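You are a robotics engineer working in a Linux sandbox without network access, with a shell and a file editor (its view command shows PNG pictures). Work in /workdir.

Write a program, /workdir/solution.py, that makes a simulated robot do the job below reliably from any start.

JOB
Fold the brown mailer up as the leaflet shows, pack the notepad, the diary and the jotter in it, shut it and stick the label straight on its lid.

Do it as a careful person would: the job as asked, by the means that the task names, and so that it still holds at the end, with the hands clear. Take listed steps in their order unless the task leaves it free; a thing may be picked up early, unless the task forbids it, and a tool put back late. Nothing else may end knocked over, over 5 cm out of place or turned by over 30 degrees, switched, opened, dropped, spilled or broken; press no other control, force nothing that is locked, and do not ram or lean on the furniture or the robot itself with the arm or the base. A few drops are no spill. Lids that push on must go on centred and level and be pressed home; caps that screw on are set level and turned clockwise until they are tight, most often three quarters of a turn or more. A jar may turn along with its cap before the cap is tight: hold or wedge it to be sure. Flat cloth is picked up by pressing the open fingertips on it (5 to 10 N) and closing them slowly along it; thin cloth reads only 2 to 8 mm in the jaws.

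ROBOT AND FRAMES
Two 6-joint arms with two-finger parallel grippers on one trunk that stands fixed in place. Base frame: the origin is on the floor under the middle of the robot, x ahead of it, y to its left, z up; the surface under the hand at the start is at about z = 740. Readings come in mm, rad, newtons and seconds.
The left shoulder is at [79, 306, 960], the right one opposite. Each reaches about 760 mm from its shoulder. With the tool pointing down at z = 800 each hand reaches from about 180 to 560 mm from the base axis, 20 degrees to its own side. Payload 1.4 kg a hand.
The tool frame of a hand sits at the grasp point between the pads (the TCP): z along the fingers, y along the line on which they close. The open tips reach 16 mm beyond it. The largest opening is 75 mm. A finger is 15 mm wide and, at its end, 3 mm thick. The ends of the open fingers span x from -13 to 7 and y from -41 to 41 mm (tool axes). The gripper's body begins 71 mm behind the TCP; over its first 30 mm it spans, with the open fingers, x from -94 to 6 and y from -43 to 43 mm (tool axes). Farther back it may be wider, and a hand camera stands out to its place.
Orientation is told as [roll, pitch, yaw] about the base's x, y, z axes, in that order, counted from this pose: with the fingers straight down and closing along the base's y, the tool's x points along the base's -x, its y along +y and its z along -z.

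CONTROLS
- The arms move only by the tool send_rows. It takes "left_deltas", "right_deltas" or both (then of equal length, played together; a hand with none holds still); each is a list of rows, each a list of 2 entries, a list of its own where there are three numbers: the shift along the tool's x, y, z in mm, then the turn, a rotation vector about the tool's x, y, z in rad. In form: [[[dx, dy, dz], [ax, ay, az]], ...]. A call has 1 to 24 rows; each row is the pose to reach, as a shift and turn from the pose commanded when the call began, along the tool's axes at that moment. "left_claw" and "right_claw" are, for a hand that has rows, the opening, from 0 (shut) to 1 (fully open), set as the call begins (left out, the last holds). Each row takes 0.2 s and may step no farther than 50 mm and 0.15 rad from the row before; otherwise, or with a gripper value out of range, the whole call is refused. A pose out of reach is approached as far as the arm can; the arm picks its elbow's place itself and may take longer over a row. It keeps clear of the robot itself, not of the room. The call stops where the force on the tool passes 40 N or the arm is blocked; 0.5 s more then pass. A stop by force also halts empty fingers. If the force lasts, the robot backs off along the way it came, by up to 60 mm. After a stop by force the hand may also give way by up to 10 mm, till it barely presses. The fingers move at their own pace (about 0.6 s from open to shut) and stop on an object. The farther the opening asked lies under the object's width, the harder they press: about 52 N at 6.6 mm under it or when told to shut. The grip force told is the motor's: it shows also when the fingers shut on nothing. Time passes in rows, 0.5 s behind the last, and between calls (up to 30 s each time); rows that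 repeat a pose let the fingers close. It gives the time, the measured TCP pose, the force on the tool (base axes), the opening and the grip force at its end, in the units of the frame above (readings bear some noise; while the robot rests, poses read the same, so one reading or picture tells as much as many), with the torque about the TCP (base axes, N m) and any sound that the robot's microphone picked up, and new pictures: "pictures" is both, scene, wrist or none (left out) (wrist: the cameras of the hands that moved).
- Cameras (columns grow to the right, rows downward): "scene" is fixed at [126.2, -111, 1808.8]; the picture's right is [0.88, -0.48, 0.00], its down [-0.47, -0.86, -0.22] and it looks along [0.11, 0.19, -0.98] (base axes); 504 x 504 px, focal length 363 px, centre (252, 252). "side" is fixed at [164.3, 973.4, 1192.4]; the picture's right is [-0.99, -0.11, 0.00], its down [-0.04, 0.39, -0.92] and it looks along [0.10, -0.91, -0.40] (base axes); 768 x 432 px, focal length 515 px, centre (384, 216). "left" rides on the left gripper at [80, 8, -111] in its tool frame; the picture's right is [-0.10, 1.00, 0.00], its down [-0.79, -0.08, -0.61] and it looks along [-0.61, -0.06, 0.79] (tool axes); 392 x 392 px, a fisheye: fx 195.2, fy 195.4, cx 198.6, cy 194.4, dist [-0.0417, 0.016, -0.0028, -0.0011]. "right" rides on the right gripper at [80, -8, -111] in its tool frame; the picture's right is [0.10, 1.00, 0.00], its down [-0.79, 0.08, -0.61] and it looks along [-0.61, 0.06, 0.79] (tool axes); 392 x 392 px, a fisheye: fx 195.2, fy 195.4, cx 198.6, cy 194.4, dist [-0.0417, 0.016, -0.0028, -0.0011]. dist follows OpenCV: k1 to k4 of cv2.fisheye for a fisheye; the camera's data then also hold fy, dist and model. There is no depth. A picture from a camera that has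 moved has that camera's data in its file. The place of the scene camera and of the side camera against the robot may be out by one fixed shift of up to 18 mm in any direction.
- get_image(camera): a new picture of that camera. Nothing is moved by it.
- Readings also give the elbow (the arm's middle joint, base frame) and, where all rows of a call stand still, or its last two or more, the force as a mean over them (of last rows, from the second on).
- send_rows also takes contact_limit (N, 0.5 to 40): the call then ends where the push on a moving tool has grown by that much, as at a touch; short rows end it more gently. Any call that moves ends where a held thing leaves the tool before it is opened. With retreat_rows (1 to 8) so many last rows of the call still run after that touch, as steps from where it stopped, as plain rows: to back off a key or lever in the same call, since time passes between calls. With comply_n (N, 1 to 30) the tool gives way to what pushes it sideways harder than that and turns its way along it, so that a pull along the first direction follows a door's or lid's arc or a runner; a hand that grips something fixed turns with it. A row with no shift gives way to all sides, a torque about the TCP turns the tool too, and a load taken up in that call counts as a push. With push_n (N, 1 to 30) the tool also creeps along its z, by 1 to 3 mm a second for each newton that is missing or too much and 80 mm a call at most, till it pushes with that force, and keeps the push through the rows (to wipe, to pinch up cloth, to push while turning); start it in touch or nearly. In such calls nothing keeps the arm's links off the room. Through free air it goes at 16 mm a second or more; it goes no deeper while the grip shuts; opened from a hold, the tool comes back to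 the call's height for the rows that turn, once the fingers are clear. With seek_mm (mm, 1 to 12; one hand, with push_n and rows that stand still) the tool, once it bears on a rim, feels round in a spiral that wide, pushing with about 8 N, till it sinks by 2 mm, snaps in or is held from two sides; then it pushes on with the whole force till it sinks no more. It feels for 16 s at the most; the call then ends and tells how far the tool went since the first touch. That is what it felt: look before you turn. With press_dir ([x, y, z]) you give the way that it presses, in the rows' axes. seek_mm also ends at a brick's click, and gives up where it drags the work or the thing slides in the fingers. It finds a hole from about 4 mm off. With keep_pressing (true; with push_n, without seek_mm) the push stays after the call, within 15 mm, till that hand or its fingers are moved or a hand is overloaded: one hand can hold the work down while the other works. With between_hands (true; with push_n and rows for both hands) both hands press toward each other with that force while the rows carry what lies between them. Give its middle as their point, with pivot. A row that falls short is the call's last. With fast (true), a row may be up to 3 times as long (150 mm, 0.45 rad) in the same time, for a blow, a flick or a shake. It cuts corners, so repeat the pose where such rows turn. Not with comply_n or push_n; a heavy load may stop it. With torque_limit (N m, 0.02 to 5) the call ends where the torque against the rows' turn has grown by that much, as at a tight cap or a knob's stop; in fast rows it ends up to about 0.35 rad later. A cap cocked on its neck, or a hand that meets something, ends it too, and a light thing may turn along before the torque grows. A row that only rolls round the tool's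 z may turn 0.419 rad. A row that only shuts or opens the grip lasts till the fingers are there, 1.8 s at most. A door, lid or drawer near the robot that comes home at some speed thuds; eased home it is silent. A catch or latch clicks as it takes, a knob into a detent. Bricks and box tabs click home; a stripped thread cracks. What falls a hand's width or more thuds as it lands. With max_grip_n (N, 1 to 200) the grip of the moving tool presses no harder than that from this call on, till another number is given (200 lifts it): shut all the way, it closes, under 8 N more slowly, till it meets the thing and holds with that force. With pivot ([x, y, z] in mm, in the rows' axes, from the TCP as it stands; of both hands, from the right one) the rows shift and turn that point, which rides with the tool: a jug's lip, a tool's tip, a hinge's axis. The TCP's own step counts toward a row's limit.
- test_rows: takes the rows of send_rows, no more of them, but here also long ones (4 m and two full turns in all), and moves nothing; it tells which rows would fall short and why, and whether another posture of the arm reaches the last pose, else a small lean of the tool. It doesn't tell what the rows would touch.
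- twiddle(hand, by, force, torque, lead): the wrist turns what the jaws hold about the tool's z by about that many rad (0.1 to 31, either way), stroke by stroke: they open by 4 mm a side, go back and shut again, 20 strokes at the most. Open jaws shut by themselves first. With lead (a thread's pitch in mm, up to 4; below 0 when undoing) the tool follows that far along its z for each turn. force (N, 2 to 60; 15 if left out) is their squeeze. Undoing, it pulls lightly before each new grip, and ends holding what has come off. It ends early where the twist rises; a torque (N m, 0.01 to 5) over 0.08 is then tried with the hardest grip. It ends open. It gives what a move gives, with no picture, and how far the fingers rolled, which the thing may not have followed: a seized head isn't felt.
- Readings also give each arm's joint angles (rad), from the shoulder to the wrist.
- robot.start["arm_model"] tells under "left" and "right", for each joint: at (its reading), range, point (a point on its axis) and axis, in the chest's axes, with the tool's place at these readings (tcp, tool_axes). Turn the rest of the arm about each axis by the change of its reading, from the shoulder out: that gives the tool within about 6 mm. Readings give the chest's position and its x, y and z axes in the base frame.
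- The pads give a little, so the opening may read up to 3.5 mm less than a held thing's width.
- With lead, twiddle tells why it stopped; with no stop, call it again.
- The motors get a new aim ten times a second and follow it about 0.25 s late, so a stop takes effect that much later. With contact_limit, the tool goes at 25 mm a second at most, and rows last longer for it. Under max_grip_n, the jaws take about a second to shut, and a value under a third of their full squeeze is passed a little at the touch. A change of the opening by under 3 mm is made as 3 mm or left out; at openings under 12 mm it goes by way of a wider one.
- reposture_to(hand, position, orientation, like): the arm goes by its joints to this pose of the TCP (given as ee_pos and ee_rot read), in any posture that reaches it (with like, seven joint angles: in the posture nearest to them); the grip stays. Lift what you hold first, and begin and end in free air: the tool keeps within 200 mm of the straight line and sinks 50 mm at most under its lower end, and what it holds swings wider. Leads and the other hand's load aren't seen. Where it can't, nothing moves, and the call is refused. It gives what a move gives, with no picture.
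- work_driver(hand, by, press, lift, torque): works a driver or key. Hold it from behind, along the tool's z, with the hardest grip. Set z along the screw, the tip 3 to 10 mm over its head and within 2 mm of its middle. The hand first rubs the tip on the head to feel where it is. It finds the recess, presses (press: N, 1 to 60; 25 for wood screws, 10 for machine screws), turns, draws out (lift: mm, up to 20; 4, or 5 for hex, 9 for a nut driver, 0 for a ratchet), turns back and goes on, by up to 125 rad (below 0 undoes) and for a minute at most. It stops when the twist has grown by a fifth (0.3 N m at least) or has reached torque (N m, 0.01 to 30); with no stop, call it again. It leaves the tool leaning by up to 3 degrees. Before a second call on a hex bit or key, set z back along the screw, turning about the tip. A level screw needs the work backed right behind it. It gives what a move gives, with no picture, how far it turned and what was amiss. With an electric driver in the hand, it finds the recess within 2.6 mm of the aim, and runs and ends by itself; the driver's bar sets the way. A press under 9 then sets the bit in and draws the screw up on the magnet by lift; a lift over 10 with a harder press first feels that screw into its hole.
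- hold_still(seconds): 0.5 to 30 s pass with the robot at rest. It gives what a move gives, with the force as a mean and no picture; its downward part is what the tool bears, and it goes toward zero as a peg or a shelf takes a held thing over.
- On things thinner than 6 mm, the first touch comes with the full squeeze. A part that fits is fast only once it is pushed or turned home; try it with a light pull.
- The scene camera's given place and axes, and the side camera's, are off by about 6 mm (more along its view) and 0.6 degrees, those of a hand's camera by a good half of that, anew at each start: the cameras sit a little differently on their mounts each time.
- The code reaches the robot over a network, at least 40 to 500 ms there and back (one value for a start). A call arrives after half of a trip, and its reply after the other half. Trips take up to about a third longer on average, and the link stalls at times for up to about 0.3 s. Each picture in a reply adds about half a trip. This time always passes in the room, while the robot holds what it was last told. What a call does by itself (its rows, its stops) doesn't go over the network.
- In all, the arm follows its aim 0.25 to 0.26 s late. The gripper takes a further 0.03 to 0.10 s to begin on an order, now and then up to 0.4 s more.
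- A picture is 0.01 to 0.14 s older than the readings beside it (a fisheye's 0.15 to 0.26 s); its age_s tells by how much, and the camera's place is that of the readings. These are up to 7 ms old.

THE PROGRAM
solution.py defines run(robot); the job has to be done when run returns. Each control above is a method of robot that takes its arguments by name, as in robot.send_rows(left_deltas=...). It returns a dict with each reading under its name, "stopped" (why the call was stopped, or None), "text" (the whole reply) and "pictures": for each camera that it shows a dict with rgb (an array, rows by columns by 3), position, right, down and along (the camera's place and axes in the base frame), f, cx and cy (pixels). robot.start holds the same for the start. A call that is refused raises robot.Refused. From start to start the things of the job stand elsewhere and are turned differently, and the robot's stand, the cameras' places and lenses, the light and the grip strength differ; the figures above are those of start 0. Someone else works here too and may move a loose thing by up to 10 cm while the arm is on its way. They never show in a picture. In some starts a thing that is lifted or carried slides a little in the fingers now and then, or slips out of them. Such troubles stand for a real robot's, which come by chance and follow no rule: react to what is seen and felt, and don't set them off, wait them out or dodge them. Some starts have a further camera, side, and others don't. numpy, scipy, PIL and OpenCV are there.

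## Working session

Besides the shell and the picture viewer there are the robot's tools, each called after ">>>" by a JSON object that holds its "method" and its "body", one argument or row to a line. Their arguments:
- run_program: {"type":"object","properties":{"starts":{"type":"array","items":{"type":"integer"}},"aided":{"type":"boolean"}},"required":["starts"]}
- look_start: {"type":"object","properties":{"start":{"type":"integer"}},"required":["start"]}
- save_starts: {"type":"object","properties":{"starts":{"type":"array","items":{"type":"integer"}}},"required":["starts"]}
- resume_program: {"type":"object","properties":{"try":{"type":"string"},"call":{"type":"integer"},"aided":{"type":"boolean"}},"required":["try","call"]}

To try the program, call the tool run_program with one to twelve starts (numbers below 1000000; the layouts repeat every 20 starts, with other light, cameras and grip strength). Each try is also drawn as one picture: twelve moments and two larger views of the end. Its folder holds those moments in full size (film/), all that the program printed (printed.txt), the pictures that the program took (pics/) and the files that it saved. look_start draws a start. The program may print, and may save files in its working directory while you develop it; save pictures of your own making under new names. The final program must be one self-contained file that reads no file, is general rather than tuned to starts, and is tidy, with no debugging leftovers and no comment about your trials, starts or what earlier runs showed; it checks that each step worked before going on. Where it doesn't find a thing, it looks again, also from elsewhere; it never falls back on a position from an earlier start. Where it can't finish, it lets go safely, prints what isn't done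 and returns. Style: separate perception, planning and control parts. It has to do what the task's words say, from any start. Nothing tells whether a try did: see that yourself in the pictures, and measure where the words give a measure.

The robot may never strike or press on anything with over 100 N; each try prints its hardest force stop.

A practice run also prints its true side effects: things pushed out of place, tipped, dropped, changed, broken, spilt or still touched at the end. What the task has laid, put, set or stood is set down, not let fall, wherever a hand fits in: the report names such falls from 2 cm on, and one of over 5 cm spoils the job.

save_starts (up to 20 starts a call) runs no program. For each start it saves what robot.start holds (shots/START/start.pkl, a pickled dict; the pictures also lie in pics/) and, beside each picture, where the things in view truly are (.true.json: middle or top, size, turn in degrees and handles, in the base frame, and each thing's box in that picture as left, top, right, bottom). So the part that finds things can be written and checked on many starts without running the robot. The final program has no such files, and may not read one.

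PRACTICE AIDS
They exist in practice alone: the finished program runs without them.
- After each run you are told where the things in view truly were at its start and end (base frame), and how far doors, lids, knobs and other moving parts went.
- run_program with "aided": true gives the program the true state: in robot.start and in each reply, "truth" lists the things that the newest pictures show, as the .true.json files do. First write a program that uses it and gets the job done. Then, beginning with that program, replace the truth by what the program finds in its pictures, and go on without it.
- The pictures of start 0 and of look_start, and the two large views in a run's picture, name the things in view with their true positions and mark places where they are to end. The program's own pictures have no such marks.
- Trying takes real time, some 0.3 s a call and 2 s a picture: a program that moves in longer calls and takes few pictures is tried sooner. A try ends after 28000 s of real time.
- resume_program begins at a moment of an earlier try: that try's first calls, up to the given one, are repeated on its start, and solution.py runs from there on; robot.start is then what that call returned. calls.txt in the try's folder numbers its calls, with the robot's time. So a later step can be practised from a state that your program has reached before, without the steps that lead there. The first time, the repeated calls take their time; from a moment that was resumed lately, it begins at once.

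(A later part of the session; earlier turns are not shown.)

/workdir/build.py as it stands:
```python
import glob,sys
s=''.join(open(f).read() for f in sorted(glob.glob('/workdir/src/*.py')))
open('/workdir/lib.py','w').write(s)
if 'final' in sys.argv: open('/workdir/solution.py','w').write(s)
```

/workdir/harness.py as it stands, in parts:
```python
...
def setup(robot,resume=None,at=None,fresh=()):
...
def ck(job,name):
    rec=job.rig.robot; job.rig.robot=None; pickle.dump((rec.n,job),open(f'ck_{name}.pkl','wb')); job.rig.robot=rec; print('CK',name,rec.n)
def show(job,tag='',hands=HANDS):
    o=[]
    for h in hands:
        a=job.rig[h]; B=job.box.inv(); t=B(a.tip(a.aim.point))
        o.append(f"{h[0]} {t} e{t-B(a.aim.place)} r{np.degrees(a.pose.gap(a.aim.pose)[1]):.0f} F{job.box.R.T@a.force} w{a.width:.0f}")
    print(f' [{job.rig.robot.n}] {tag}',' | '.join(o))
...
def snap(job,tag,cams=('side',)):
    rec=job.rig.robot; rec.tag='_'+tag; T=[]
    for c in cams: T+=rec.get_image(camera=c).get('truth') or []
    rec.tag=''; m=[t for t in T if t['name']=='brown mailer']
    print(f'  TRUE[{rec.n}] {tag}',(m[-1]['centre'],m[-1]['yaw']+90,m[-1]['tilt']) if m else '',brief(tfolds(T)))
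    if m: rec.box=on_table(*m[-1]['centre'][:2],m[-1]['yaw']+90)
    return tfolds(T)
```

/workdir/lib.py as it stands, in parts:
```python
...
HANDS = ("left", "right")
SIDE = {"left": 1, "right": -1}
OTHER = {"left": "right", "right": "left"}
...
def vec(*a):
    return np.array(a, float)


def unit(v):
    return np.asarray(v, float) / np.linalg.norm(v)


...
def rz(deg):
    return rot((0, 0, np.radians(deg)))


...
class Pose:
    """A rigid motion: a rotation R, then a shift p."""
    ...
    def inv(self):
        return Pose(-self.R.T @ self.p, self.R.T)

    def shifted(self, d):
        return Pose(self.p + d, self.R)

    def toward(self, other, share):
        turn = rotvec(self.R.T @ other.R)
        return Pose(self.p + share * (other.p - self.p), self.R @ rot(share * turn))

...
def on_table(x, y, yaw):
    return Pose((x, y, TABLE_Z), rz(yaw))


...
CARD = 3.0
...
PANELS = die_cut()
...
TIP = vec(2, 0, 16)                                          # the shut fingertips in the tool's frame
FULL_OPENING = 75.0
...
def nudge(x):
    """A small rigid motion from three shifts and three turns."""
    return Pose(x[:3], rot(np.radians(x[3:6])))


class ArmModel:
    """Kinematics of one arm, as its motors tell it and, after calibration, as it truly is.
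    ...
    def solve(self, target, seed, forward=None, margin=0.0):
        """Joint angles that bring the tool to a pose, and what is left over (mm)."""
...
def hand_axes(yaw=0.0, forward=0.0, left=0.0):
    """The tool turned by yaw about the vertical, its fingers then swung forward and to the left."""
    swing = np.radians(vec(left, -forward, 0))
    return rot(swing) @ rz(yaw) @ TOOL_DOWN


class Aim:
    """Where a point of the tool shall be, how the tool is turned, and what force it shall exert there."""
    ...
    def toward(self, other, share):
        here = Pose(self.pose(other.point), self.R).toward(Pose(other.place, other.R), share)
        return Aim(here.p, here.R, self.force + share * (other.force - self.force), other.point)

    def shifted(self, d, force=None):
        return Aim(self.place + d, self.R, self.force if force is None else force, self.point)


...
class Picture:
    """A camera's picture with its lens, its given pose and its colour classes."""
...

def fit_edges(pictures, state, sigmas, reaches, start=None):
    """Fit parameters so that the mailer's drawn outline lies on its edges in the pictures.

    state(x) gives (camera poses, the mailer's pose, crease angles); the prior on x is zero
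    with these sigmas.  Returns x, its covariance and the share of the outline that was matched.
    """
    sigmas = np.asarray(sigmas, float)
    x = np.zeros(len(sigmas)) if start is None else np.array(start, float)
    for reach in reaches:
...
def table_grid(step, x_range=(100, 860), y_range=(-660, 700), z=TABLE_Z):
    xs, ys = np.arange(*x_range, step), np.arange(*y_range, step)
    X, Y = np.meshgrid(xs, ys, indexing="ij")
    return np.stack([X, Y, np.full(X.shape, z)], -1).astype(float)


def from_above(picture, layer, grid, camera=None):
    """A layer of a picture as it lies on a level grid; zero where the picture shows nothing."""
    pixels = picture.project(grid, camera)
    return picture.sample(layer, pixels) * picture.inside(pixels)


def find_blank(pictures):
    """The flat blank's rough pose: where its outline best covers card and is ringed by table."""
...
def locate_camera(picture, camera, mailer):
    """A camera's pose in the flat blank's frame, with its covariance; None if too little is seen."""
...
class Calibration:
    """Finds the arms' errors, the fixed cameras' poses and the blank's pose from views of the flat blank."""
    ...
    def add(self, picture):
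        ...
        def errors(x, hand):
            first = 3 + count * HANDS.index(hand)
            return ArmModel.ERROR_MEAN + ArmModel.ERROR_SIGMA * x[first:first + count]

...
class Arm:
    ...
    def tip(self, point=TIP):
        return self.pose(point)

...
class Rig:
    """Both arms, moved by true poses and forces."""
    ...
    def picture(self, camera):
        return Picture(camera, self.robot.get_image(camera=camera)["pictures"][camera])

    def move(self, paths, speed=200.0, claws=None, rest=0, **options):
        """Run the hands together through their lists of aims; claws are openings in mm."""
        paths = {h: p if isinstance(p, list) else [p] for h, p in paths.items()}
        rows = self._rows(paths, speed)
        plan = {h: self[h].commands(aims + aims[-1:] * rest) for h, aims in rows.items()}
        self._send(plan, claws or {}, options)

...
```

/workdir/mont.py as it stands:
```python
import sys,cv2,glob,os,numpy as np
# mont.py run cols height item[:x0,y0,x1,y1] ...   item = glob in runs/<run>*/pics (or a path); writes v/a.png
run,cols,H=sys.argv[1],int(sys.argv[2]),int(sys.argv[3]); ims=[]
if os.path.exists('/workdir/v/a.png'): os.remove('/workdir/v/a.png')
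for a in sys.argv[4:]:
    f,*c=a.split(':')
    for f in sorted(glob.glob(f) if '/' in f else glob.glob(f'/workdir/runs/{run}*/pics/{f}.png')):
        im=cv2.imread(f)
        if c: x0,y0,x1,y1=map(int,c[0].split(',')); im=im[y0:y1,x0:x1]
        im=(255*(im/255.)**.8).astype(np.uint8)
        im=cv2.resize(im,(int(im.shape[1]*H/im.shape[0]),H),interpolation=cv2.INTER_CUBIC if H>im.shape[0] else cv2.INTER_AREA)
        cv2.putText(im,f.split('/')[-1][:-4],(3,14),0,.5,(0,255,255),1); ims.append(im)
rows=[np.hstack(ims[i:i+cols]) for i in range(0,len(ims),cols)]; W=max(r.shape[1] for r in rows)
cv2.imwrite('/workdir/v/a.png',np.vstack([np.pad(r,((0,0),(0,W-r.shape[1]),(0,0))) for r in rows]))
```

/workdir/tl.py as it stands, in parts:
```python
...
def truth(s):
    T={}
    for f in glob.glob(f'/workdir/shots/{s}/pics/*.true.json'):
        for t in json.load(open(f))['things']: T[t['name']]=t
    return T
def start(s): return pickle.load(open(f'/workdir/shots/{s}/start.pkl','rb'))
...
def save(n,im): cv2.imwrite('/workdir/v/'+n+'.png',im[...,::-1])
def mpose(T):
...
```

```bash
cd /workdir
cat > t7.py <<'EOF'
from lib import *
import tl
s=tl.start(4); m=ArmModel(s,'left')
print(np.degrees(m.low).round(),np.degrees(m.high).round())
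print(m.points.round(),m.axes.round(2),m.home.p)
for z in (743,800,860):
  for yaw,inw in ((0,0),(0,25),(-90,0),(-90,25),(90,0)):
    o=[]
    for fw in (-20,0,15,30,45):
        q=m.at; ok=[]
        for x in range(160,760,10):
            q2,miss=m.solve(Aim((x,120,z),hand_axes(yaw,fw,-inw)).pose,q,margin=0.03)
            if miss<1: ok.append(x); q=q2
        o.append((fw,ok[0],ok[-1]) if ok else (fw,))
    print(z,yaw,inw,o)
EOF
python3 t7.py
```

```text
[-148.  -88.    2.  -88.    2. -118.] [173. 118. 175.  88. 178. 118.]
[[  60.  300.  919.]
 [  71.  317.  960.]
 [ 126.  396. 1206.]
 [ 269.  604. 1196.]
 [ 292.  637. 1123.]
 [ 269.  605. 1087.]] [[ 0.    0.   -1.  ]
 [-0.82  0.57  0.  ]
 [-0.82  0.57  0.  ]
 [-0.82  0.57  0.  ]
 [ 0.57  0.82  0.01]
 [ 0.   -0.01  1.  ]] [225.1 606.5 956.2]
743 0 0 [(-20, 160, 420), (0, 160, 510), (15, 160, 580), (30, 160, 650), (45, 160, 710)]
743 0 25 [(-20, 160, 450), (0, 160, 540), (15, 170, 610), (30, 230, 670), (45, 290, 730)]
743 -90 0 [(-20, 160, 440), (0, 160, 540), (15, 160, 610), (30, 160, 670), (45, 160, 720)]
743 -90 25 [(-20, 160, 490), (0, 160, 580), (15, 160, 650), (30, 160, 710), (45, 160, 750)]
743 90 0 [(-20, 260, 480), (0, 330, 570), (15, 370, 640), (30, 390, 700), (45, 380, 750)]
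800 0 0 [(-20, 160, 400), (0, 160, 500), (15, 160, 570), (30, 160, 640), (45, 160, 710)]
800 0 25 [(-20, 160, 440), (0, 160, 540), (15, 160, 600), (30, 200, 670), (45, 280, 730)]
800 -90 0 [(-20, 160, 420), (0, 160, 530), (15, 160, 600), (30, 160, 670), (45, 160, 730)]
800 -90 25 [(-20, 160, 470), (0, 160, 570), (15, 160, 640), (30, 160, 710), (45, 160, 750)]
800 90 0 [(-20, 260, 450), (0, 330, 560), (15, 370, 630), (30, 390, 700), (45, 380, 750)]
860 0 0 [(-20, 160, 370), (0, 160, 480), (15, 160, 560), (30, 160, 630), (45, 160, 700)]
860 0 25 [(-20, 160, 420), (0, 160, 520), (15, 160, 590), (30, 160, 660), (45, 160, 720)]
860 -90 0 [(-20, 160, 380), (0, 160, 510), (15, 160, 590), (30, 160, 660), (45, 160, 720)]
860 -90 25 [(-20, 160, 440), (0, 160, 560), (15, 160, 630), (30, 160, 700), (45, 160, 750)]
860 90 0 [(-20, 260, 410), (0, 330, 540), (15, 370, 620), (30, 390, 690), (45, 380, 750)]
```

```bash
cd /workdir && cat > t8.py <<'EOF'
from lib import *
import tl
ims=[]
for s in range(20):
    st=tl.start(s); T=tl.truth(s); p=Picture('scene',st['pictures']['scene'])
    g=table_grid(4,(60,860),(-620,660))[::-1,::-1]
    im=np.clip(from_above(p,p.rgb,g),0,255).astype(np.uint8).copy()
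    px=lambda P:np.round(np.stack([(656-P[...,1])/4,(856-P[...,0])/4],-1)).astype(np.int32)
    M=tl.mpose(T)
    for n,(_,_,_,o) in PANELS.items(): cv2.polylines(im,[px(M(np.c_[o,np.zeros(len(o))]))],1,(255,255,0))
    R=lambda a,b:np.array([(-a,-b,0),(a,-b,0),(a,b,0),(-a,b,0)])/2
    for n in ('notepad','diary','jotter'):
        if n in T: cv2.polylines(im,[px(on_table(*T[n]['centre'][:2],T[n]['yaw'])(R(90,56)))],1,(255,0,255))
    if 'label' in T:
        L=on_table(*T['label']['centre'][:2],T['label']['yaw']+90); cv2.polylines(im,[px(L(R(118,120)+(39,0,0)))],1,(255,0,0))
    cv2.putText(im,str(s),(2,14),0,.5,(0,255,255),1); cv2.drawMarker(im,tuple(px(vec(370,0,0)).tolist()),(0,255,255),0,9)
    ims.append(im)
tl.save('a',np.vstack([np.hstack(ims[i:i+4]) for i in range(0,20,4)]))
EOF
python3 t8.py
```

```text
Traceback (most recent call last):
  File "/workdir/t8.py", line 7, in <module>
    im=np.clip(from_above(p,p.rgb,g),0,255).astype(np.uint8).copy()
               ~~~~~~~~~~^^^^^^^^^^^
  File "/workdir/lib.py", line 479, in from_above
    return picture.sample(layer, pixels) * picture.inside(pixels)
           ~~~~~~~~~~~~~~~~~~~~~~~~~~~~~~^~~~~~~~~~~~~~~~~~~~~~~~
ValueError: operands could not be broadcast together with shapes (200,320,3) (200,320) 
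```

View /workdir/v/a.png

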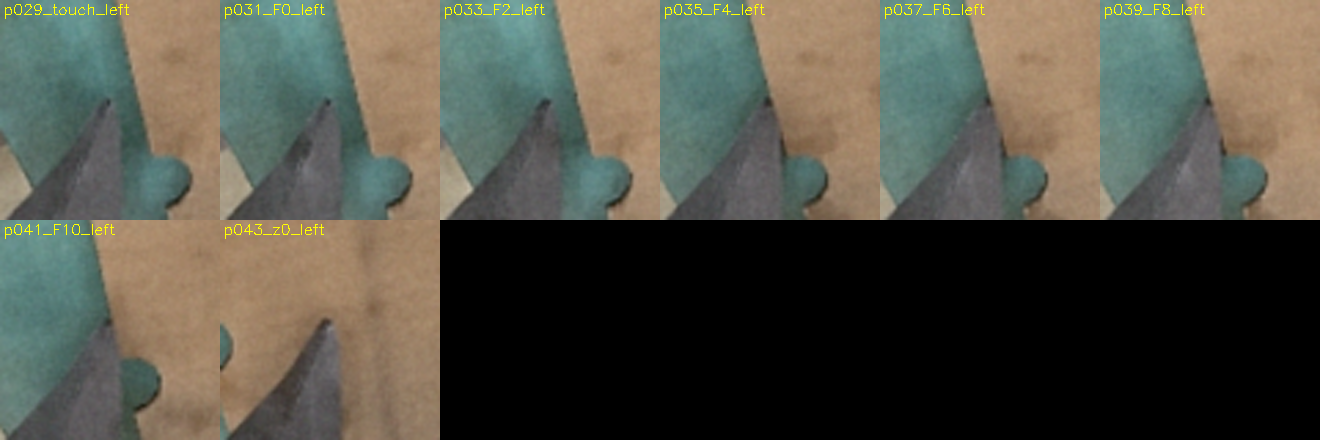

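```bash
cd /workdir && sed -i 's/from_above(p,p.rgb,g)/p.sample(p.rgb,p.project(g))/' t8.py && rm v/a.png && python3 t8.py
```

```text
(no output)
```

View /workdir/v/a.png

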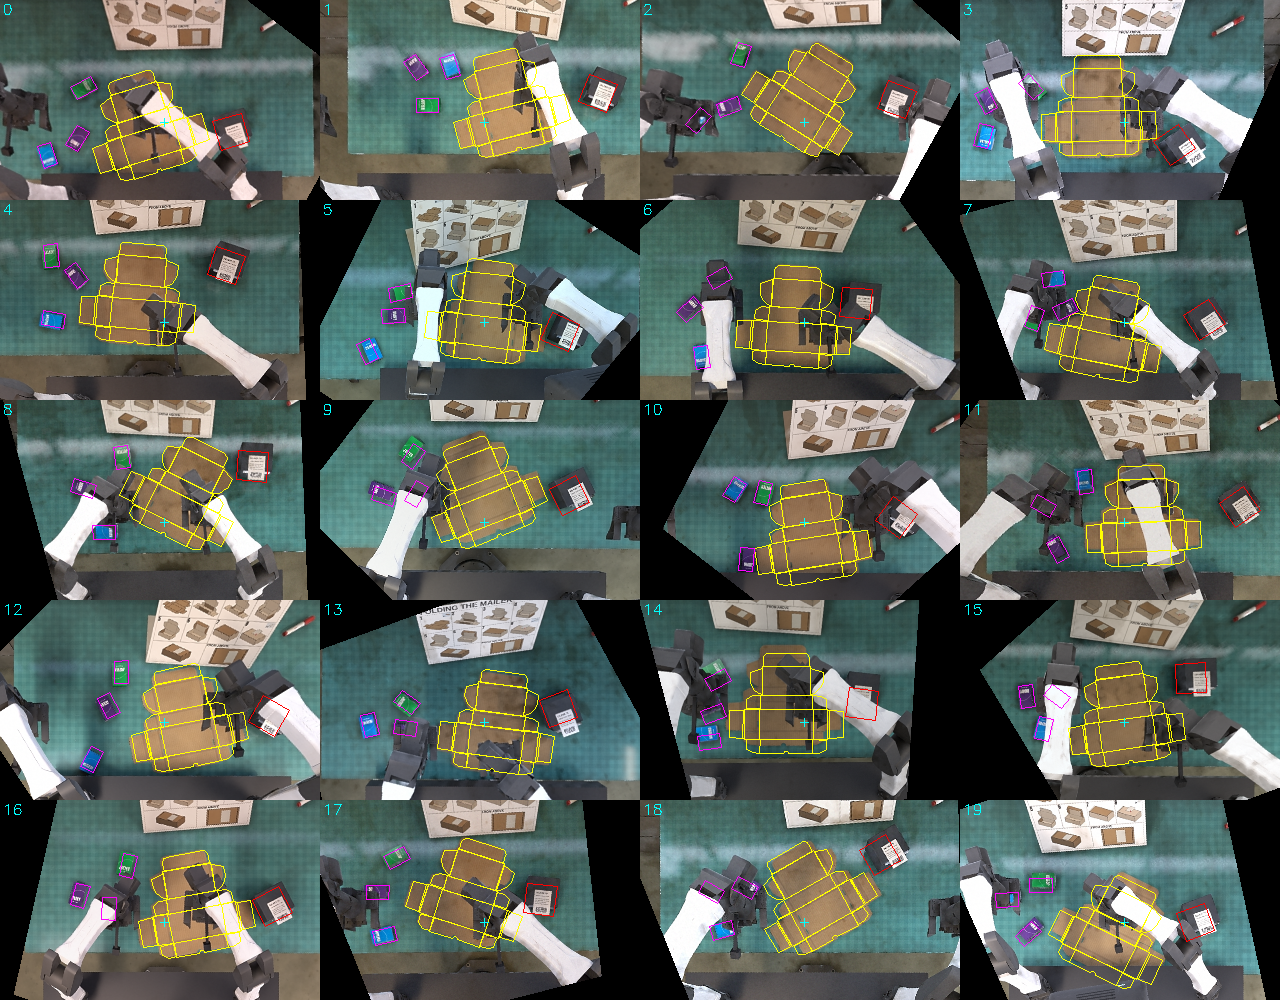

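```bash
cd /workdir
cat > src/g_job.py <<'EOF'


# =============================================================================
# The job
# =============================================================================

OUTER_PAD = TIP + (0, FULL_OPENING / 2, 0)


class Job:
    def __init__(self, robot):
        self.rig = Rig(robot)
        self.calibration = None
        self.box = None
        self.folds = {}

    def aim(self, hand, place, turn=(0, 0, 0), force=(0, 0, 0), point=TIP):
        """An aim in the mailer's frame, told for the left hand and mirrored for the right.

        turn: the yaw, then how far the fingers swing forward and inward.
        """
        s = SIDE[hand]
        mirror = vec(1, s, 1)
        return Aim(self.box(mirror * place), self.box.R @ hand_axes(s * turn[0], turn[1], -s * turn[2]),
                   self.box.R @ (mirror * force), mirror * point)

    def here(self, hand):
        arm = self.rig[hand]
        return self.box.inv()(arm.tip(arm.aim.point)) * (1, SIDE[hand], 1)

    def survey(self):
        rig = self.rig
        self.box = on_table(340, 0, 0)
        rig.move({h: self.aim(h, (-20, 340, 200)) for h in HANDS})
        blank = find_blank([rig.picture(c) for c in ("scene", "left", "right")])
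        self.calibration = Calibration({h: rig[h].model for h in HANDS}, blank)
        for camera in rig.cameras - set(HANDS):
            self.calibration.add(rig.picture(camera))
        self.box = on_table(340, 0.6 * blank.p[1], 0)
        for view in (((0, 150, 130), (0, 0, 0)), ((-20, 130, 110), (-70, 0, 35)), ((70, 130, 110), (-25, 25, 20)),
                     ((10, 130, 100), (30, 0, 40)), ((-30, 190, 110), (-50, -10, 5)), ((30, 100, 100), (0, 10, 15))):
            rig.move({h: self.aim(h, *view) for h in HANDS}, rest=1, claws=dict.fromkeys(HANDS, 0))
            for hand in HANDS:
                self.calibration.add(rig.picture(hand))
        self.box = self.calibration.mailer
        for view in (((20, 110, 25), (-45, 15, 25)), ((0, 90, 20), (0, 0, 10))):
            rig.move({h: self.aim(h, *view) for h in HANDS}, rest=1)
            for hand in HANDS:
                self.calibration.add(rig.picture(hand))
        self.box = self.calibration.mailer

    def touch(self, spots):
        """Set fingertips down gently; spots maps a hand to (place, turn, point)."""
        for rise, speed in ((9, 100), (-3, 15)):
            self.rig.move({h: self.aim(h, vec(*place) + (0, 0, rise), turn, point=point)
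                           for h, (place, turn, point) in spots.items()}, speed=speed, rest=int(rise < 0))

    def press(self, hands, newtons):
        rig = self.rig
        rig.move({h: Aim(rig[h].tip(rig[h].aim.point), rig[h].aim.R, (0, 0, -newtons), rig[h].aim.point)
                  for h in hands})

    def lift_off(self, hands, rise=30):
        aims = {h: self.rig[h].aim for h in hands}
        self.rig.move({h: [a.shifted(0, (0, 0, 0)), a.shifted((0, 0, rise), (0, 0, 0))] for h, a in aims.items()})

    def drag(self, goal):
        rig = self.rig
        self.touch({h: ((0, 90, CARD), (0, 0, 10), TIP) for h in HANDS})
        self.press(HANDS, 6)
        paths = {}
        for h in HANDS:
            aim = rig[h].aim
            local = self.box.inv()(aim.place)
            places = [self.box.toward(goal, s)(local) for s in np.linspace(0, 1, 6)]
            paths[h] = [Aim(b, aim.R, aim.force + 2.0 * unit(b - a)) for a, b in zip(places, places[1:])]
        rig.move(paths, speed=60, rest=1)
        self.lift_off(HANDS, 60)
        self.box = goal

    def relocate(self, cameras):
        pictures = [self.rig.picture(c) for c in cameras]
        poses = [self.calibration.camera(p) for p in pictures]
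        box = self.box
        state = lambda x: (poses, box @ Pose((x[0], x[1], 0), rz(x[2])), self.folds)
        x, _, matched, drawn = fit_edges(pictures, state, (15, 15, 6), [24, 16, 10, 6, 3, 2, 2])
        self.box = state(x)[1]
        return matched, drawn
EOF
python3 build.py
cat > solution.py <<'EOF'
import sys
sys.path.insert(0,'/workdir')
from harness import *
def run(robot):
    job,rec=setup(robot); rig=job.rig
    A=job.aim; L,R='left','right'; here=job.here
    job.survey(); print(job.box.p,job.box.yaw); snap(job,'s',('scene',)); ck(job,'survey')
    job.drag(on_table(365,0,0)); print(job.relocate(HANDS),job.box.p,job.box.yaw); snap(job,'dragged',('scene',)); ck(job,'drag')
    turn=(0,10,25); u=182
    P=lambda p,F=(0,0,0),turn=turn,pt=OUTER_PAD:A(L,p,turn,F,pt)
    rig.move({L:P((u,152,50)),R:A(R,(160,70,40),(0,10,20))},claws={L:75})
    job.touch({L:((u,152,0),turn,OUTER_PAD),R:((160,70,3),(0,10,20),TIP)}); show(job,'touch'); t=here(L); job.press([R],20)
    def arc(c,th,r,pre=0,**k):
        t=np.radians(th); rad=vec(0,np.cos(t),np.sin(t))
        return P(c+r*rad,-pre*rad,**k)
    for n in range(3):
        rig.move({L:P((t[0],144,t[2]),(0,-5,-3))},speed=10,rest=1); show(job,'slid',[L]); e=here(L)
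        c=vec(e[0],96,e[2]); r=e[1]-96
        rig.move({L:[arc(c,th,r,4) for th in (0,15,30,45,60)]},speed=100); show(job,'up',[L]); snap(job,'up',('left','side'))
        rig.move({L:[arc(c,60,r),P((u,160,45)),P((u,160,25))]},speed=100); f=snap(job,'off',('left','side'))
        if f['left wing']>20: break
        job.touch({L:((u,152,0),turn,OUTER_PAD)})
    ck(job,'wing')
EOF
```

```text
(no output)
```

>>> {"method": "run_program", "body": {
  "starts": [15],
  "aided": true
}}

```text
start 15: the program ran to its end; ended at 82 s after 70 calls; force stops 0; side effects: order box lid is still touched; picture: runs/017_start15/film.png
truly, at the start (base frame, mm): brown mailer middle [322.0, -11.0, 741.0], turned -82.0 degrees; notepad middle [342.0, 322.0, 748.0], turned -13.0 degrees; brown mailer inside top [326.0, -10.0, 743.0], turned -82.0 degrees; diary middle [472.0, 390.0, 748.0], turned 6.0 degrees; jotter middle [472.0, 270.0, 748.0], turned -127.0 degrees; label middle [506.0, -268.0, 815.0], turned -88.0 degrees; brown mailer front wall middle [235.0, -23.0, 741.0], turned to 0.0 degrees (shut 90.0, open 0.0); brown mailer left inner wall middle [295.0, 189.0, 741.0], turned to 0.0 degrees (shut 90.0, open 0.0); brown mailer right front ear middle [254.0, -153.0, 741.0], turned to -0.0 degrees (shut 90.0, open 0.0); brown mailer right outer wall middle [341.0, -147.0, 741.0], turned to 0.0 degrees (shut 90.0, open 0.0); brown mailer left wall top middle [299.0, 157.0, 741.0], turned to 0.0 degrees (shut 90.0, open 0.0); brown mailer left back ear middle [390.0, 131.0, 741.0], turned to 0.0 degrees (shut 90.0, open 0.0); brown mailer left front ear middle [219.0, 107.0, 741.0], turned to -0.0 degrees (shut 90.0, open 0.0); brown mailer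 back wall middle [410.0, 1.0, 741.0], turned to -0.0 degrees (shut 90.0, open 0.0); brown mailer left outer wall middle [304.0, 125.0, 741.0], turned to 0.0 degrees (shut 90.0, open 0.0); brown mailer right wall top middle [345.0, -179.0, 741.0], turned to 0.0 degrees (shut 90.0, open 0.0)
truly, at the end (base frame, mm): brown mailer middle [344.0, -3.0, 742.0], turned -86.0 degrees; notepad middle [342.0, 322.0, 748.0], turned -13.0 degrees; brown mailer inside top [348.0, -3.0, 743.0], turned -86.0 degrees; diary middle [472.0, 390.0, 748.0], turned 6.0 degrees; jotter middle [472.0, 270.0, 748.0], turned -127.0 degrees; label middle [506.0, -268.0, 815.0], turned -88.0 degrees; brown mailer left lid wing middle [510.0, 128.0, 741.0], turned to 0.0 degrees (shut 90.0, open 0.0); brown mailer right lid wing middle [528.0, -108.0, 742.0], turned to 0.2 degrees (shut 90.0, open 0.0); brown mailer lid middle [518.0, 9.0, 741.0], turned to 0.1 degrees (shut 90.0, open 0.0); brown mailer right back ear middle [440.0, -128.0, 742.0], turned to 0.1 degrees (shut 90.0, open 0.0); brown mailer left back ear middle [421.0, 134.0, 742.0], turned to 0.0 degrees (shut 90.0, open 0.0); brown mailer back wall middle [432.0, 3.0, 741.0], turned to -0.0 degrees (shut 90.0, open 0.0); brown mailer tuck flap middle [601.0, 16.0, 742.0], turned to 0.1 degrees (shut 90.0, open 0.0); brown mailer right outer wall middle [354.0, -140.0, 742.0], turned to 0.0 degrees (shut 90.0, open 0.0); brown mailer right wall top middle [356.0, -173.0, 742.0], turned to -0.0 degrees (shut 90.0, open 0.0); brown mailer left outer wall middle [334.0, 134.0, 742.0], turned to 0.0 degrees (shut 90.0, open 0.0)
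truly, parts that move: brown mailer front wall turns from 90 (shut) to 0 (open) degrees: 0 at the start, 0 to 0 on the way, 0 at the end; brown mailer left inner wall turns from 90 (shut) to 0 (open) degrees: 0 at the start, 0 to 0 on the way, 0 at the end; brown mailer right front ear turns from 90 (shut) to 0 (open) degrees: -0 at the start, -0 to -0 on the way, 0 at the end; brown mailer right outer wall turns from 90 (shut) to 0 (open) degrees: 0 at the start, 0 to 0 on the way, 0 at the end; brown mailer left wall top turns from 90 (shut) to 0 (open) degrees: 0 at the start, 0 to 0 on the way, 0 at the end; brown mailer left back ear turns from 90 (shut) to 0 (open) degrees: 0 at the start, 0 to 0 on the way, 0 at the end; brown mailer left front ear turns from 90 (shut) to 0 (open) degrees: -0 at the start, -0 to -0 on the way, 0 at the end; brown mailer back wall turns from 90 (shut) to 0 (open) degrees: -0 at the start, -0 to -0 on the way, -0 at the end
```

```bash
cd /workdir && cat runs/017*/log.txt
```

```text
[329.8  -9.9 740. ] 7.916176916277122
  TRUE[31] s ([322.0, -11.0, 741.0], 8.0, 0) 
CK survey 31
(np.int64(389), 657) [352.9  -3.1 740. ] 4.174992301056126
  TRUE[39] dragged ([344.0, -3.0, 741.0], 4.0, 0) 
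CK drag 39
 [42] touch l [181.2 153.4   2.9] e[-0.8  1.4  5.9] r0 F[-0.7  0.9  5.9] w75 | r [159.1 -70.2   3.3] e[-0.9 -0.2  3.3] r0 F[0.1 0.7 2.7] w0
 [44] slid l [178.9 142.6   4.4] e[-2.3 -1.4  1.5] r1 F[-4.3  6.3  1.5] w75
 [45] up l [172.2 116.2  31.6] e[ -6.7  -3.1 -13.1] r1 F[-0.6  1.  -1.7] w75
  TRUE[47] up ([344.0, -3.0, 742.0], 4.0, 0) Lw=1
  TRUE[50] off ([344.0, -3.0, 742.0], 4.0, 0) Lw=1
 [53] slid l [179.1 142.6   4. ] e[-2.1 -1.4  1.1] r0 F[-7.8  6.2  1.6] w75
 [54] up l [174.1 115.3  33.7] e[ -5.   -4.  -10.7] r1 F[-0.5  1.2 -2. ] w75
  TRUE[56] up ([344.0, -3.0, 742.0], 4.0, 0) Lw=1
  TRUE[59] off ([344.0, -3.0, 742.0], 4.0, 0) Lw=1
 [62] slid l [178.9 142.7   3.5] e[-2.3 -1.3  0.6] r0 F[-1.7  4.6  1.6] w75
 [63] up l [171.6 116.   29.7] e[ -7.3  -3.3 -14.2] r1 F[-3.6  1.4 -1.8] w75
  TRUE[65] up ([344.0, -3.0, 742.0], 4.0, 0) 
  TRUE[68] off ([344.0, -3.0, 742.0], 4.0, 0) 
CK wing 70
```

```bash
cd /workdir && cat > solution.py <<'EOF'
import sys
sys.path.insert(0,'/workdir')
from harness import *
def run(robot):
    job,rec=setup(robot,('017','drag')); rig=job.rig
    A=job.aim; here=job.here
    for L,u,tilt,pre in (('left',-83,0,5),('left',83,10,5),('right',-83,20,5),('right',83,35,5)):
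        R=OTHER[L]; turn=(0,0,tilt); print(L,u,tilt,pre)
        P=lambda p,F=(0,0,0),turn=turn,pt=OUTER_PAD:A(L,p,turn,F,pt)
        rig.move({L:P((u,166,70)),R:A(R,(u*.5,70,70),(0,0,20))},claws={L:75,R:0})
        job.touch({L:((u,166,0),turn,OUTER_PAD),R:((u*.5,70,3),(0,0,20),TIP)}); show(job,'touch',[L]); t=here(L); job.press([R],20)
        def arc(c,th,r,pre=0,**k):
            t=np.radians(th); rad=vec(0,np.cos(t),np.sin(t))
            return P(c+r*rad,-pre*rad,**k)
        rig.move({L:P((t[0],158,t[2]),(0,-5,-3))},speed=10,rest=1); show(job,'slid',[L]); e=here(L); snap(job,'slid',(L,))
        r=54.5; c=e-(0,r,0)
        rig.move({L:[arc(c,th,r,pre) for th in np.arange(0,46,2.5)]},speed=100); show(job,'up',[L]); snap(job,'up',(L,))
        rig.move({L:[arc(c,45,r),P((u,165,60))]},speed=100); job.lift_off([R],60)
EOF
```

```text
(no output)
```

>>> {"method": "resume_program", "body": {
  "try": "runs/017_start15",
  "call": 39,
  "aided": true
}}

```text
start 15: the program ran to its end; ended at 122 s after 40 calls; force stops 0; side effects: none; picture: runs/018_start15/film.png
truly, at the start (base frame, mm): brown mailer middle [322.0, -11.0, 741.0], turned -82.0 degrees; notepad middle [342.0, 322.0, 748.0], turned -13.0 degrees; brown mailer inside top [326.0, -10.0, 743.0], turned -82.0 degrees; diary middle [472.0, 390.0, 748.0], turned 6.0 degrees; jotter middle [472.0, 270.0, 748.0], turned -127.0 degrees; label middle [506.0, -268.0, 815.0], turned -88.0 degrees; brown mailer front wall middle [235.0, -23.0, 741.0], turned to 0.0 degrees (shut 90.0, open 0.0); brown mailer left inner wall middle [295.0, 189.0, 741.0], turned to 0.0 degrees (shut 90.0, open 0.0); brown mailer right front ear middle [254.0, -153.0, 741.0], turned to -0.0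 degrees (shut 90.0, open 0.0); brown mailer right outer wall middle [341.0, -147.0, 741.0], turned to 0.0 degrees (shut 90.0, open 0.0); brown mailer left wall top middle [299.0, 157.0, 741.0], turned to 0.0 degrees (shut 90.0, open 0.0); brown mailer left back ear middle [390.0, 131.0, 741.0], turned to 0.0 degrees (shut 90.0, open 0.0); brown mailer left front ear middle [219.0, 107.0, 741.0], turned to -0.0 degrees (shut 90.0, open 0.0); brown mailer back wall middle [410.0, 1.0, 741.0], turned to -0.0 degrees (shut 90.0, open 0.0); brown mailer left outer wall middle [304.0, 125.0, 741.0], turned to 0.0 degrees (shut 90.0, open 0.0); brown mailer right wall top middle [345.0, -179.0, 741.0], turned to 0.0 degrees (shut 90.0, open 0.0)
truly, at the end (base frame, mm): brown mailer middle [344.0, -3.0, 742.0], turned -86.0 degrees; notepad middle [342.0, 322.0, 748.0], turned -13.0 degrees; brown mailer inside top [348.0, -3.0, 743.0], turned -86.0 degrees; diary middle [472.0, 390.0, 748.0], turned 6.0 degrees; jotter middle [472.0, 270.0, 748.0], turned -127.0 degrees; label middle [506.0, -268.0, 815.0], turned -88.0 degrees; brown mailer right back ear middle [440.0, -128.0, 742.0], turned to 0.0 degrees (shut 90.0, open 0.0); brown mailer left back ear middle [421.0, 133.0, 748.0], turned to 13.3 degrees (shut 90.0, open 0.0); brown mailer left outer wall middle [334.0, 134.0, 742.0], turned to 0.0 degrees (shut 90.0, open 0.0); brown mailer back wall middle [432.0, 3.0, 742.0], turned to 0.0 degrees (shut 90.0, open 0.0); brown mailer right outer wall middle [354.0, -140.0, 742.0], turned to 0.0 degrees (shut 90.0, open 0.0); brown mailer right wall top middle [356.0, -173.0, 742.0], turned to -0.0 degrees (shut 90.0, open 0.0); brown mailer left wall top middle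 [332.0, 166.0, 742.0], turned to -0.0 degrees (shut 90.0, open 0.0); brown mailer right lid wing middle [528.0, -109.0, 742.0], turned to 0.0 degrees (shut 90.0, open 0.0); brown mailer right inner wall middle [358.0, -204.0, 742.0], turned to -0.0 degrees (shut 90.0, open 0.0); brown mailer left inner wall middle [329.0, 198.0, 742.0], turned to -0.0 degrees (shut 90.0, open 0.0)
truly, parts that move: brown mailer front wall turns from 90 (shut) to 0 (open) degrees: 0 at the start, 0 to 0.1 on the way, 0 at the end; brown mailer left inner wall turns from 90 (shut) to 0 (open) degrees: 0 at the start, 0 to 0 on the way, -0 at the end; brown mailer right front ear turns from 90 (shut) to 0 (open) degrees: -0 at the start, -0 to 42.7 on the way, 17.1 at the end; brown mailer right outer wall turns from 90 (shut) to 0 (open) degrees: 0 at the start, 0 to 0 on the way, 0 at the end; brown mailer left wall top turns from 90 (shut) to 0 (open) degrees: 0 at the start, 0 to 0 on the way, -0 at the end; brown mailer left back ear turns from 90 (shut) to 0 (open) degrees: 0 at the start, 0 to 36.4 on the way, 13.3 at the end; brown mailer left front ear turns from 90 (shut) to 0 (open) degrees: -0 at the start, -0 to -0 on the way, 0 at the end; brown mailer back wall turns from 90 (shut) to 0 (open) degrees: -0 at the start, -0 to -0 on the way, 0 at the end
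```

```bash
cd /workdir && cat runs/018*/log.txt
```

```text
resumed at 39 off 0.9
left -83 0 5
 [42] touch l [-85.9 167.3   3.4] e[-2.9  1.3  6.4] r1 F[-1.2  1.2  8.8] w75
 [44] slid l [-72.1 130.2   4.5] e[ 13.9 -27.8   1.1] r6 F[ 0.1  0.6 -0.2] w75
  TRUE[45] slid ([344.0, -3.0, 741.0], 4.0, 0) 
 [46] up l [-65.3  92.9  39.7] e[  6.7 -21.4  -3.3] r5 F[ 1.6 -1.1 -1.8] w75
  TRUE[47] up ([344.0, -3.0, 741.0], 4.0, 0) 
left 83 10 5
 [52] touch l [ 82.3 167.4   1.1] e[-0.7  1.4  4.1] r0 F[-1.2  0.2  4.4] w75
 [54] slid l [ 82.  156.7   1.8] e[-0.3 -1.3  0.6] r1 F[-3.4  6.3  2.2] w75
  TRUE[55] slid ([344.0, -3.0, 741.0], 4.0, 0) 
 [56] up l [ 82.1 146.6  34.5] e[ 0.1  5.9 -5.8] r1 F[-0.5  5.5  0.7] w75
  TRUE[57] up ([344.0, -3.0, 741.0], 4.0, 0) Lbe=36
right -83 20 5
 [62] touch r [ -85.2 -166.4   -0.4] e[-2.2 -0.4  2.6] r0 F[-1.5 -0.7  6.7] w74
 [64] slid r [ -84.2 -157.1   -0. ] e[0.9 0.9 0.3] r1 F[ 0.9 -6.3  1.9] w75
  TRUE[65] slid ([344.0, -3.0, 741.0], 4.0, 0) Lbe=13
 [66] up r [ -84.7 -142.9   36.9] e[-0.4 -1.7 -1.6] r1 F[-0.1 -2.8 -0.3] w74
  TRUE[67] up ([344.0, -3.0, 741.0], 4.0, 0) Lbe=13 Rfe=43
right 83 35 5
 [72] touch r [  83.7 -163.5   39.5] e[ 0.7  2.5 42.5] r2 F[-6.5 -2.2 18.8] w73
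 [74] slid r [  80.  -139.6   36.7] e[-3.8 18.4 -2.8] r3 F[-1.2 -0.9 -1.2] w74
  TRUE[75] slid ([344.0, -3.0, 741.0], 4.0, 0) Lbe=13
 [76] up r [  76.9 -111.5   67.7] e[-3.  12.2 -7.5] r2 F[-0.9  0.2 -2.2] w74
  TRUE[77] up ([344.0, -3.0, 741.0], 4.0, 0) Lbe=13
```

```bash
cd /workdir
cat > solution.py <<'EOF'
import sys
sys.path.insert(0,'/workdir')
from harness import *
def run(robot):
    job,rec=setup(robot,('017','drag')); rig=job.rig
    A=job.aim; here=job.here; L,R='left','right'; Z=vec(0,0,1)
    for name,edge,out,r,turn,pt,hold,pre,step in (
        ('front',(-116.5,30,0),(-1,0,0),57.5,(-90,15,0),TIP-(0,37.5,0),((40,60,3),(0,0,25)),6,2),
        ('wing',(180,146,0),(0,1,0),48.5,(0,10,15),OUTER_PAD,((160,70,3),(0,10,20)),5,2.5),
        ('inner',(0,228.5,0),(0,1,0),110,(0,0,15),OUTER_PAD,((0,70,3),(0,0,20)),4,1.2)):
        print(name); out=vec(*out); edge=vec(*edge)
        P=lambda p,F=(0,0,0):A(L,p,turn,F,pt)
        rig.move({L:P(edge+6*out+80*Z),R:A(R,hold[0]+80*Z,hold[1])},claws={L:75,R:0})
        job.touch({L:(edge+6*out,turn,pt),R:(*hold,TIP)}); show(job,'touch',[L]); t=here(L); job.press([R],24)
        def arc(c,th,r,pre=0,**k):
            t=np.radians(th); rad=np.cos(t)*out+np.sin(t)*Z
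            return P(c+r*rad,-pre*rad,**k)
        rig.move({L:P(t+out*((edge-t)@out-1.5),-5*out-3*Z)},speed=10,rest=1); show(job,'slid',[L]); e=here(L)
        c=e-r*out
        rig.move({L:[arc(c,th,r,pre) for th in np.arange(0,23)*step]},speed=100); show(job,'up',[L]); snap(job,'up',(L,'side'))
        rig.move({L:[arc(c,22*step,r),P(edge+6*out+80*Z)]},speed=100); job.lift_off([R],80); snap(job,'off',(L,'side'))
        ck(job,name)
EOF
```

```text
(no output)
```

>>> {"method": "resume_program", "body": {
  "try": "runs/017_start15",
  "call": 39,
  "aided": true
}}

```text
start 15: the program ran to its end; ended at 111 s after 36 calls; force stops 0; side effects: none; picture: runs/019_start15/film.png
truly, at the start (base frame, mm): brown mailer middle [322.0, -11.0, 741.0], turned -82.0 degrees; notepad middle [342.0, 322.0, 748.0], turned -13.0 degrees; brown mailer inside top [326.0, -10.0, 743.0], turned -82.0 degrees; diary middle [472.0, 390.0, 748.0], turned 6.0 degrees; jotter middle [472.0, 270.0, 748.0], turned -127.0 degrees; label middle [506.0, -268.0, 815.0], turned -88.0 degrees; brown mailer front wall middle [235.0, -23.0, 741.0], turned to 0.0 degrees (shut 90.0, open 0.0); brown mailer left inner wall middle [295.0, 189.0, 741.0], turned to 0.0 degrees (shut 90.0, open 0.0); brown mailer right front ear middle [254.0, -153.0, 741.0], turned to -0.0 degrees (shut 90.0, open 0.0); brown mailer right outer wall middle [341.0, -147.0, 741.0], turned to 0.0 degrees (shut 90.0, open 0.0); brown mailer left wall top middle [299.0, 157.0, 741.0], turned to 0.0 degrees (shut 90.0, open 0.0); brown mailer left back ear middle [390.0, 131.0, 741.0], turned to 0.0 degrees (shut 90.0, open 0.0); brown mailer left front ear middle [219.0, 107.0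, 741.0], turned to -0.0 degrees (shut 90.0, open 0.0); brown mailer back wall middle [410.0, 1.0, 741.0], turned to -0.0 degrees (shut 90.0, open 0.0); brown mailer left outer wall middle [304.0, 125.0, 741.0], turned to 0.0 degrees (shut 90.0, open 0.0); brown mailer right wall top middle [345.0, -179.0, 741.0], turned to 0.0 degrees (shut 90.0, open 0.0)
truly, at the end (base frame, mm): brown mailer middle [347.0, -2.0, 741.0], turned -88.0 degrees; notepad middle [342.0, 322.0, 748.0], turned -13.0 degrees; brown mailer inside top [351.0, -2.0, 743.0], turned -88.0 degrees; diary middle [472.0, 390.0, 748.0], turned 6.0 degrees; jotter middle [472.0, 270.0, 748.0], turned -127.0 degrees; label middle [506.0, -268.0, 815.0], turned -88.0 degrees; brown mailer left inner wall middle [339.0, 200.0, 742.0], turned to 0.4 degrees (shut 90.0, open 0.0); brown mailer left wall top middle [340.0, 168.0, 742.0], turned to 0.2 degrees (shut 90.0, open 0.0); brown mailer right outer wall middle [353.0, -139.0, 742.0], turned to 0.0 degrees (shut 90.0, open 0.0); brown mailer left outer wall middle [341.0, 136.0, 742.0], turned to 0.4 degrees (shut 90.0, open 0.0); brown mailer right wall top middle [355.0, -171.0, 742.0], turned to -0.0 degrees (shut 90.0, open 0.0); brown mailer right back ear middle [440.0, -129.0, 742.0], turned to 0.1 degrees (shut 90.0, open 0.0); brown mailer right front ear middle [266.0, -136.0, 742.0], turned to 0.0 degrees (shut 90.0, open 0.0); brown mailer left front ear middle [255.0, 125.0, 742.0], turned to 0.0 degrees (shut 90.0, open 0.0); brown mailer back wall middle [435.0, 2.0, 742.0], turned to 0.0 degrees (shut 90.0, open 0.0); brown mailer front wall middle [260.0, -6.0, 742.0], turned to 0.0 degrees (shut 90.0, open 0.0)
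truly, parts that move: brown mailer front wall turns from 90 (shut) to 0 (open) degrees: 0 at the start, 0 to 0.1 on the way, 0 at the end; brown mailer left inner wall turns from 90 (shut) to 0 (open) degrees: 0 at the start, 0 to 10.3 on the way, 0.4 at the end; brown mailer right front ear turns from 90 (shut) to 0 (open) degrees: -0 at the start, -0 to -0 on the way, 0 at the end; brown mailer right outer wall turns from 90 (shut) to 0 (open) degrees: 0 at the start, 0 to 0 on the way, 0 at the end; brown mailer left wall top turns from 90 (shut) to 0 (open) degrees: 0 at the start, 0 to 11.3 on the way, 0.2 at the end; brown mailer left back ear turns from 90 (shut) to 0 (open) degrees: 0 at the start, 0 to 0 on the way, 0 at the end; brown mailer left front ear turns from 90 (shut) to 0 (open) degrees: -0 at the start, -0 to -0 on the way, 0 at the end; brown mailer back wall turns from 90 (shut) to 0 (open) degrees: -0 at the start, -0 to 0.1 on the way, 0 at the end
```

```bash
cd /workdir && cat runs/019*/log.txt
```

```text
resumed at 39 off 0.9
front
 [42] touch l [-124.2   31.6    1.4] e[-1.7  1.6  4.4] r0 F[-0.7  0.4  5.7] w75
 [44] slid l [-113.4   31.8    2.1] e[1.6 0.2 0.7] r1 F[-6.6  4.2 -0.2] w75
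 [45] up l [-78.6  29.7  38.9] e[18.6 -2.1 -3.1] r4 F[-0.1 -1.  -2.1] w75
  TRUE[47] up ([347.0, -2.0, 741.0], 3.0, 0) 
  TRUE[51] off ([347.0, -2.0, 742.0], 3.0, 0) 
CK front 51
wing
 [54] touch l [179.3 152.9   2.6] e[-0.7  0.9  5.6] r0 F[ 2.4 -0.7  4.9] w75
 [56] slid l [177.7 139.1   2.9] e[-1.6 -5.4  0.3] r1 F[-4.8  5.8  1.5] w75
 [57] up l [172.9 105.6  35.3] e[ -4.7 -12.9  -7.3] r2 F[-5.9  3.1  0.5] w75
  TRUE[59] up ([347.0, -2.0, 742.0], 3.0, 0) 
  TRUE[63] off ([347.0, -2.0, 742.0], 3.0, 0) 
CK wing 63
inner
 [66] touch l [ -2.8 235.3   0.8] e[-2.8  0.8  3.8] r0 F[ 0.3 -0.5  6. ] w75
 [68] slid l [ -2.8 227.9   1.2] e[0.  0.9 0.3] r0 F[3.5 5.8 0. ] w75
 [69] up l [ -3.2 217.1  48. ] e[-0.4  0.7 -2.1] r0 F[-0.8  4.5 -1.3] w75
  TRUE[71] up ([347.0, -2.0, 741.0], 3.0, 0) Li=10 Lo=13 Lt=11
  TRUE[75] off ([347.0, -2.0, 741.0], 2.0, 0) 
CK inner 75
```

```bash
cd /workdir && cat > t9.py <<'EOF'
from lib import *
import pickle,glob,tl
np.set_printoptions(precision=2,suppress=True)
for run,ck,ns,pt in (('012','012*/ck_touch',(29,33,35,37,39),(0,-37.5,0)),('013','012*/ck_touch',(31,33,35,37,39,41),(0,-37.5,0)),('014','012*/ck_touch',(30,32),(0,37.5,0)),('015','012*/ck_touch',(43,),(0,37.5,0)),('018','017*/ck_drag',(45,55,65),(0,37.5,0))):
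    _,job=pickle.load(open(glob.glob(f'runs/{ck}.pkl')[0],'rb'))
    for n in ns:
        f=glob.glob(f'runs/{run}*/pics/p{n:03d}_*t.pkl')[0]; h='left' if 'left' in f else 'right'
        d=pickle.load(open(f,'rb')); p=Picture(h,d['pic']); m=job.rig[h].model
        cam=job.calibration.camera(p); c=locate_camera(p,cam,job.box); mt=(m.mount@nudge(m.errors[6:12])).inv()
        P=TIP+np.array(pt)*(1,SIDE[h],1)
        print(run,n,h,'pic',(c[0]@mt)(P),'model',(job.box.inv()@cam@mt)(P),'sd',np.sqrt(np.diag(c[1]))[:3])
EOF
python3 t9.py; python3 mont.py 013 6 260 'p03[1579]*_left:135,150,175,200' 'p041*_left:135,150,175,200' 'p043*_left:135,150,175,200'
```

```text
012 29 left pic [-124.69   33.41    2.36] model [-122.33   31.71    1.84] sd [0.66 1.19 1.33]
012 33 left pic [-124.48   33.26    1.98] model [-121.03   32.47    1.88] sd [0.69 1.25 1.43]
012 35 left pic [-117.1    30.93    2.51] model [-113.09   30.11    2.26] sd [0.72 1.17 1.24]
012 37 left pic [-116.97   30.76    2.86] model [-112.48   29.92    2.19] sd [0.72 1.17 1.24]
012 39 left pic [-116.91   30.79    2.8 ] model [-111.88   30.21    2.22] sd [0.71 1.14 1.25]
013 31 left pic [-116.95   30.21    2.81] model [-112.16   29.81    1.86] sd [0.72 1.17 1.25]
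013 33 left pic [-116.85   30.24    2.49] model [-111.9    29.73    2.26] sd [0.72 1.27 1.44]
013 35 left pic [-116.92   30.44    2.42] model [-111.81   29.67    2.59] sd [0.71 1.25 1.4 ]
013 37 left pic [-116.81   29.86    6.94] model [-111.83   29.98    4.38] sd [0.75 1.15 1.42]
013 39 left pic [-116.78   29.81    6.81] model [-111.83   29.98    4.58] sd [0.78 1.16 1.44]
013 41 left pic [-116.86   29.75    7.28] model [-111.81   29.94    6.13] sd [0.72 1.1  1.31]Traceback (most recent call last):
  File "/workdir/t9.py", line 11, in <module>
    print(run,n,h,'pic',(c[0]@mt)(P),'model',(job.box.inv()@cam@mt)(P),'sd',np.sqrt(np.diag(c[1]))[:3])
                         ~^^^
TypeError: 'NoneType' object is not subscriptable
```

View /workdir/v/a.png

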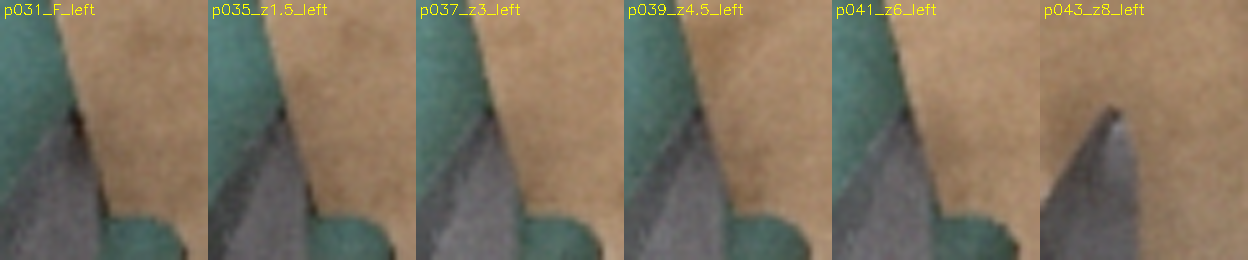

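```bash
cd /workdir && cat > solution.py <<'EOF'
import sys
sys.path.insert(0,'/workdir')
from harness import *
def run(robot):
    job,rec=setup(robot,('017','drag')); rig=job.rig
    A=job.aim; here=job.here; L,R='left','right'; Z=vec(0,0,1)
    hold=((160,70,3),(0,10,20))
    rig.move({L:A(L,(160,70,40),(0,10,20)),R:A(R,(160,70,40),(0,10,20))})
    job.touch({L:(*hold,TIP),R:(*hold,TIP)}); job.press([R],26); t=here(L)
    for f in (0,2,4,6,8,10):
        rig.move({L:A(L,t,hold[1],(0,f,-8))},rest=1); show(job,f'f{f}',[L])
        if here(L)[1]>t[1]+15: break
    job.lift_off([L]); out=vec(0,1,0); edge=vec(180,146,0); r=48.5
    for turn,pre,step,w in (((0,0,20),2.5,1,75),((0,0,20),5,1,75),((0,0,20),9,1,75),((0,5,10),6,1,75),((0,0,35),6,1,75),((0,0,25),6,1,0)):
        print(turn,pre,step,w); pt=OUTER_PAD if w else TIP-(0,3,0)
        P=lambda p,F=(0,0,0):A(L,p,turn,F,pt)
        rig.move({L:P(edge+6*out+30*Z)},claws={L:w})
        job.touch({L:(edge+6*out,turn,pt)}); t=here(L)
        def arc(c,th,r,pre=0,**k):
            t=np.radians(th); rad=np.cos(t)*out+np.sin(t)*Z
            return P(c+r*rad,-pre*rad,**k)
        rig.move({L:P(t+out*((edge-t)@out-1.5),-max(5,pre)*out-3*Z)},speed=10,rest=1); print(t); show(job,'slid',[L]); e=here(L)
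        c=e-r*out
        rig.move({L:[arc(c,th,r,pre) for th in np.arange(-2,16)*step]},speed=100); show(job,'up',[L]); f=snap(job,'up',(L,))
        rig.move({L:[arc(c,15*step,r),P(edge+6*out+30*Z)]},speed=100)
        if f.get('left wing',0)>3:
            job.touch({L:((180,140,3),(0,10,10),OUTER_PAD)}); job.lift_off([L]); snap(job,'flat',(L,))
EOF
```

```text
(no output)
```

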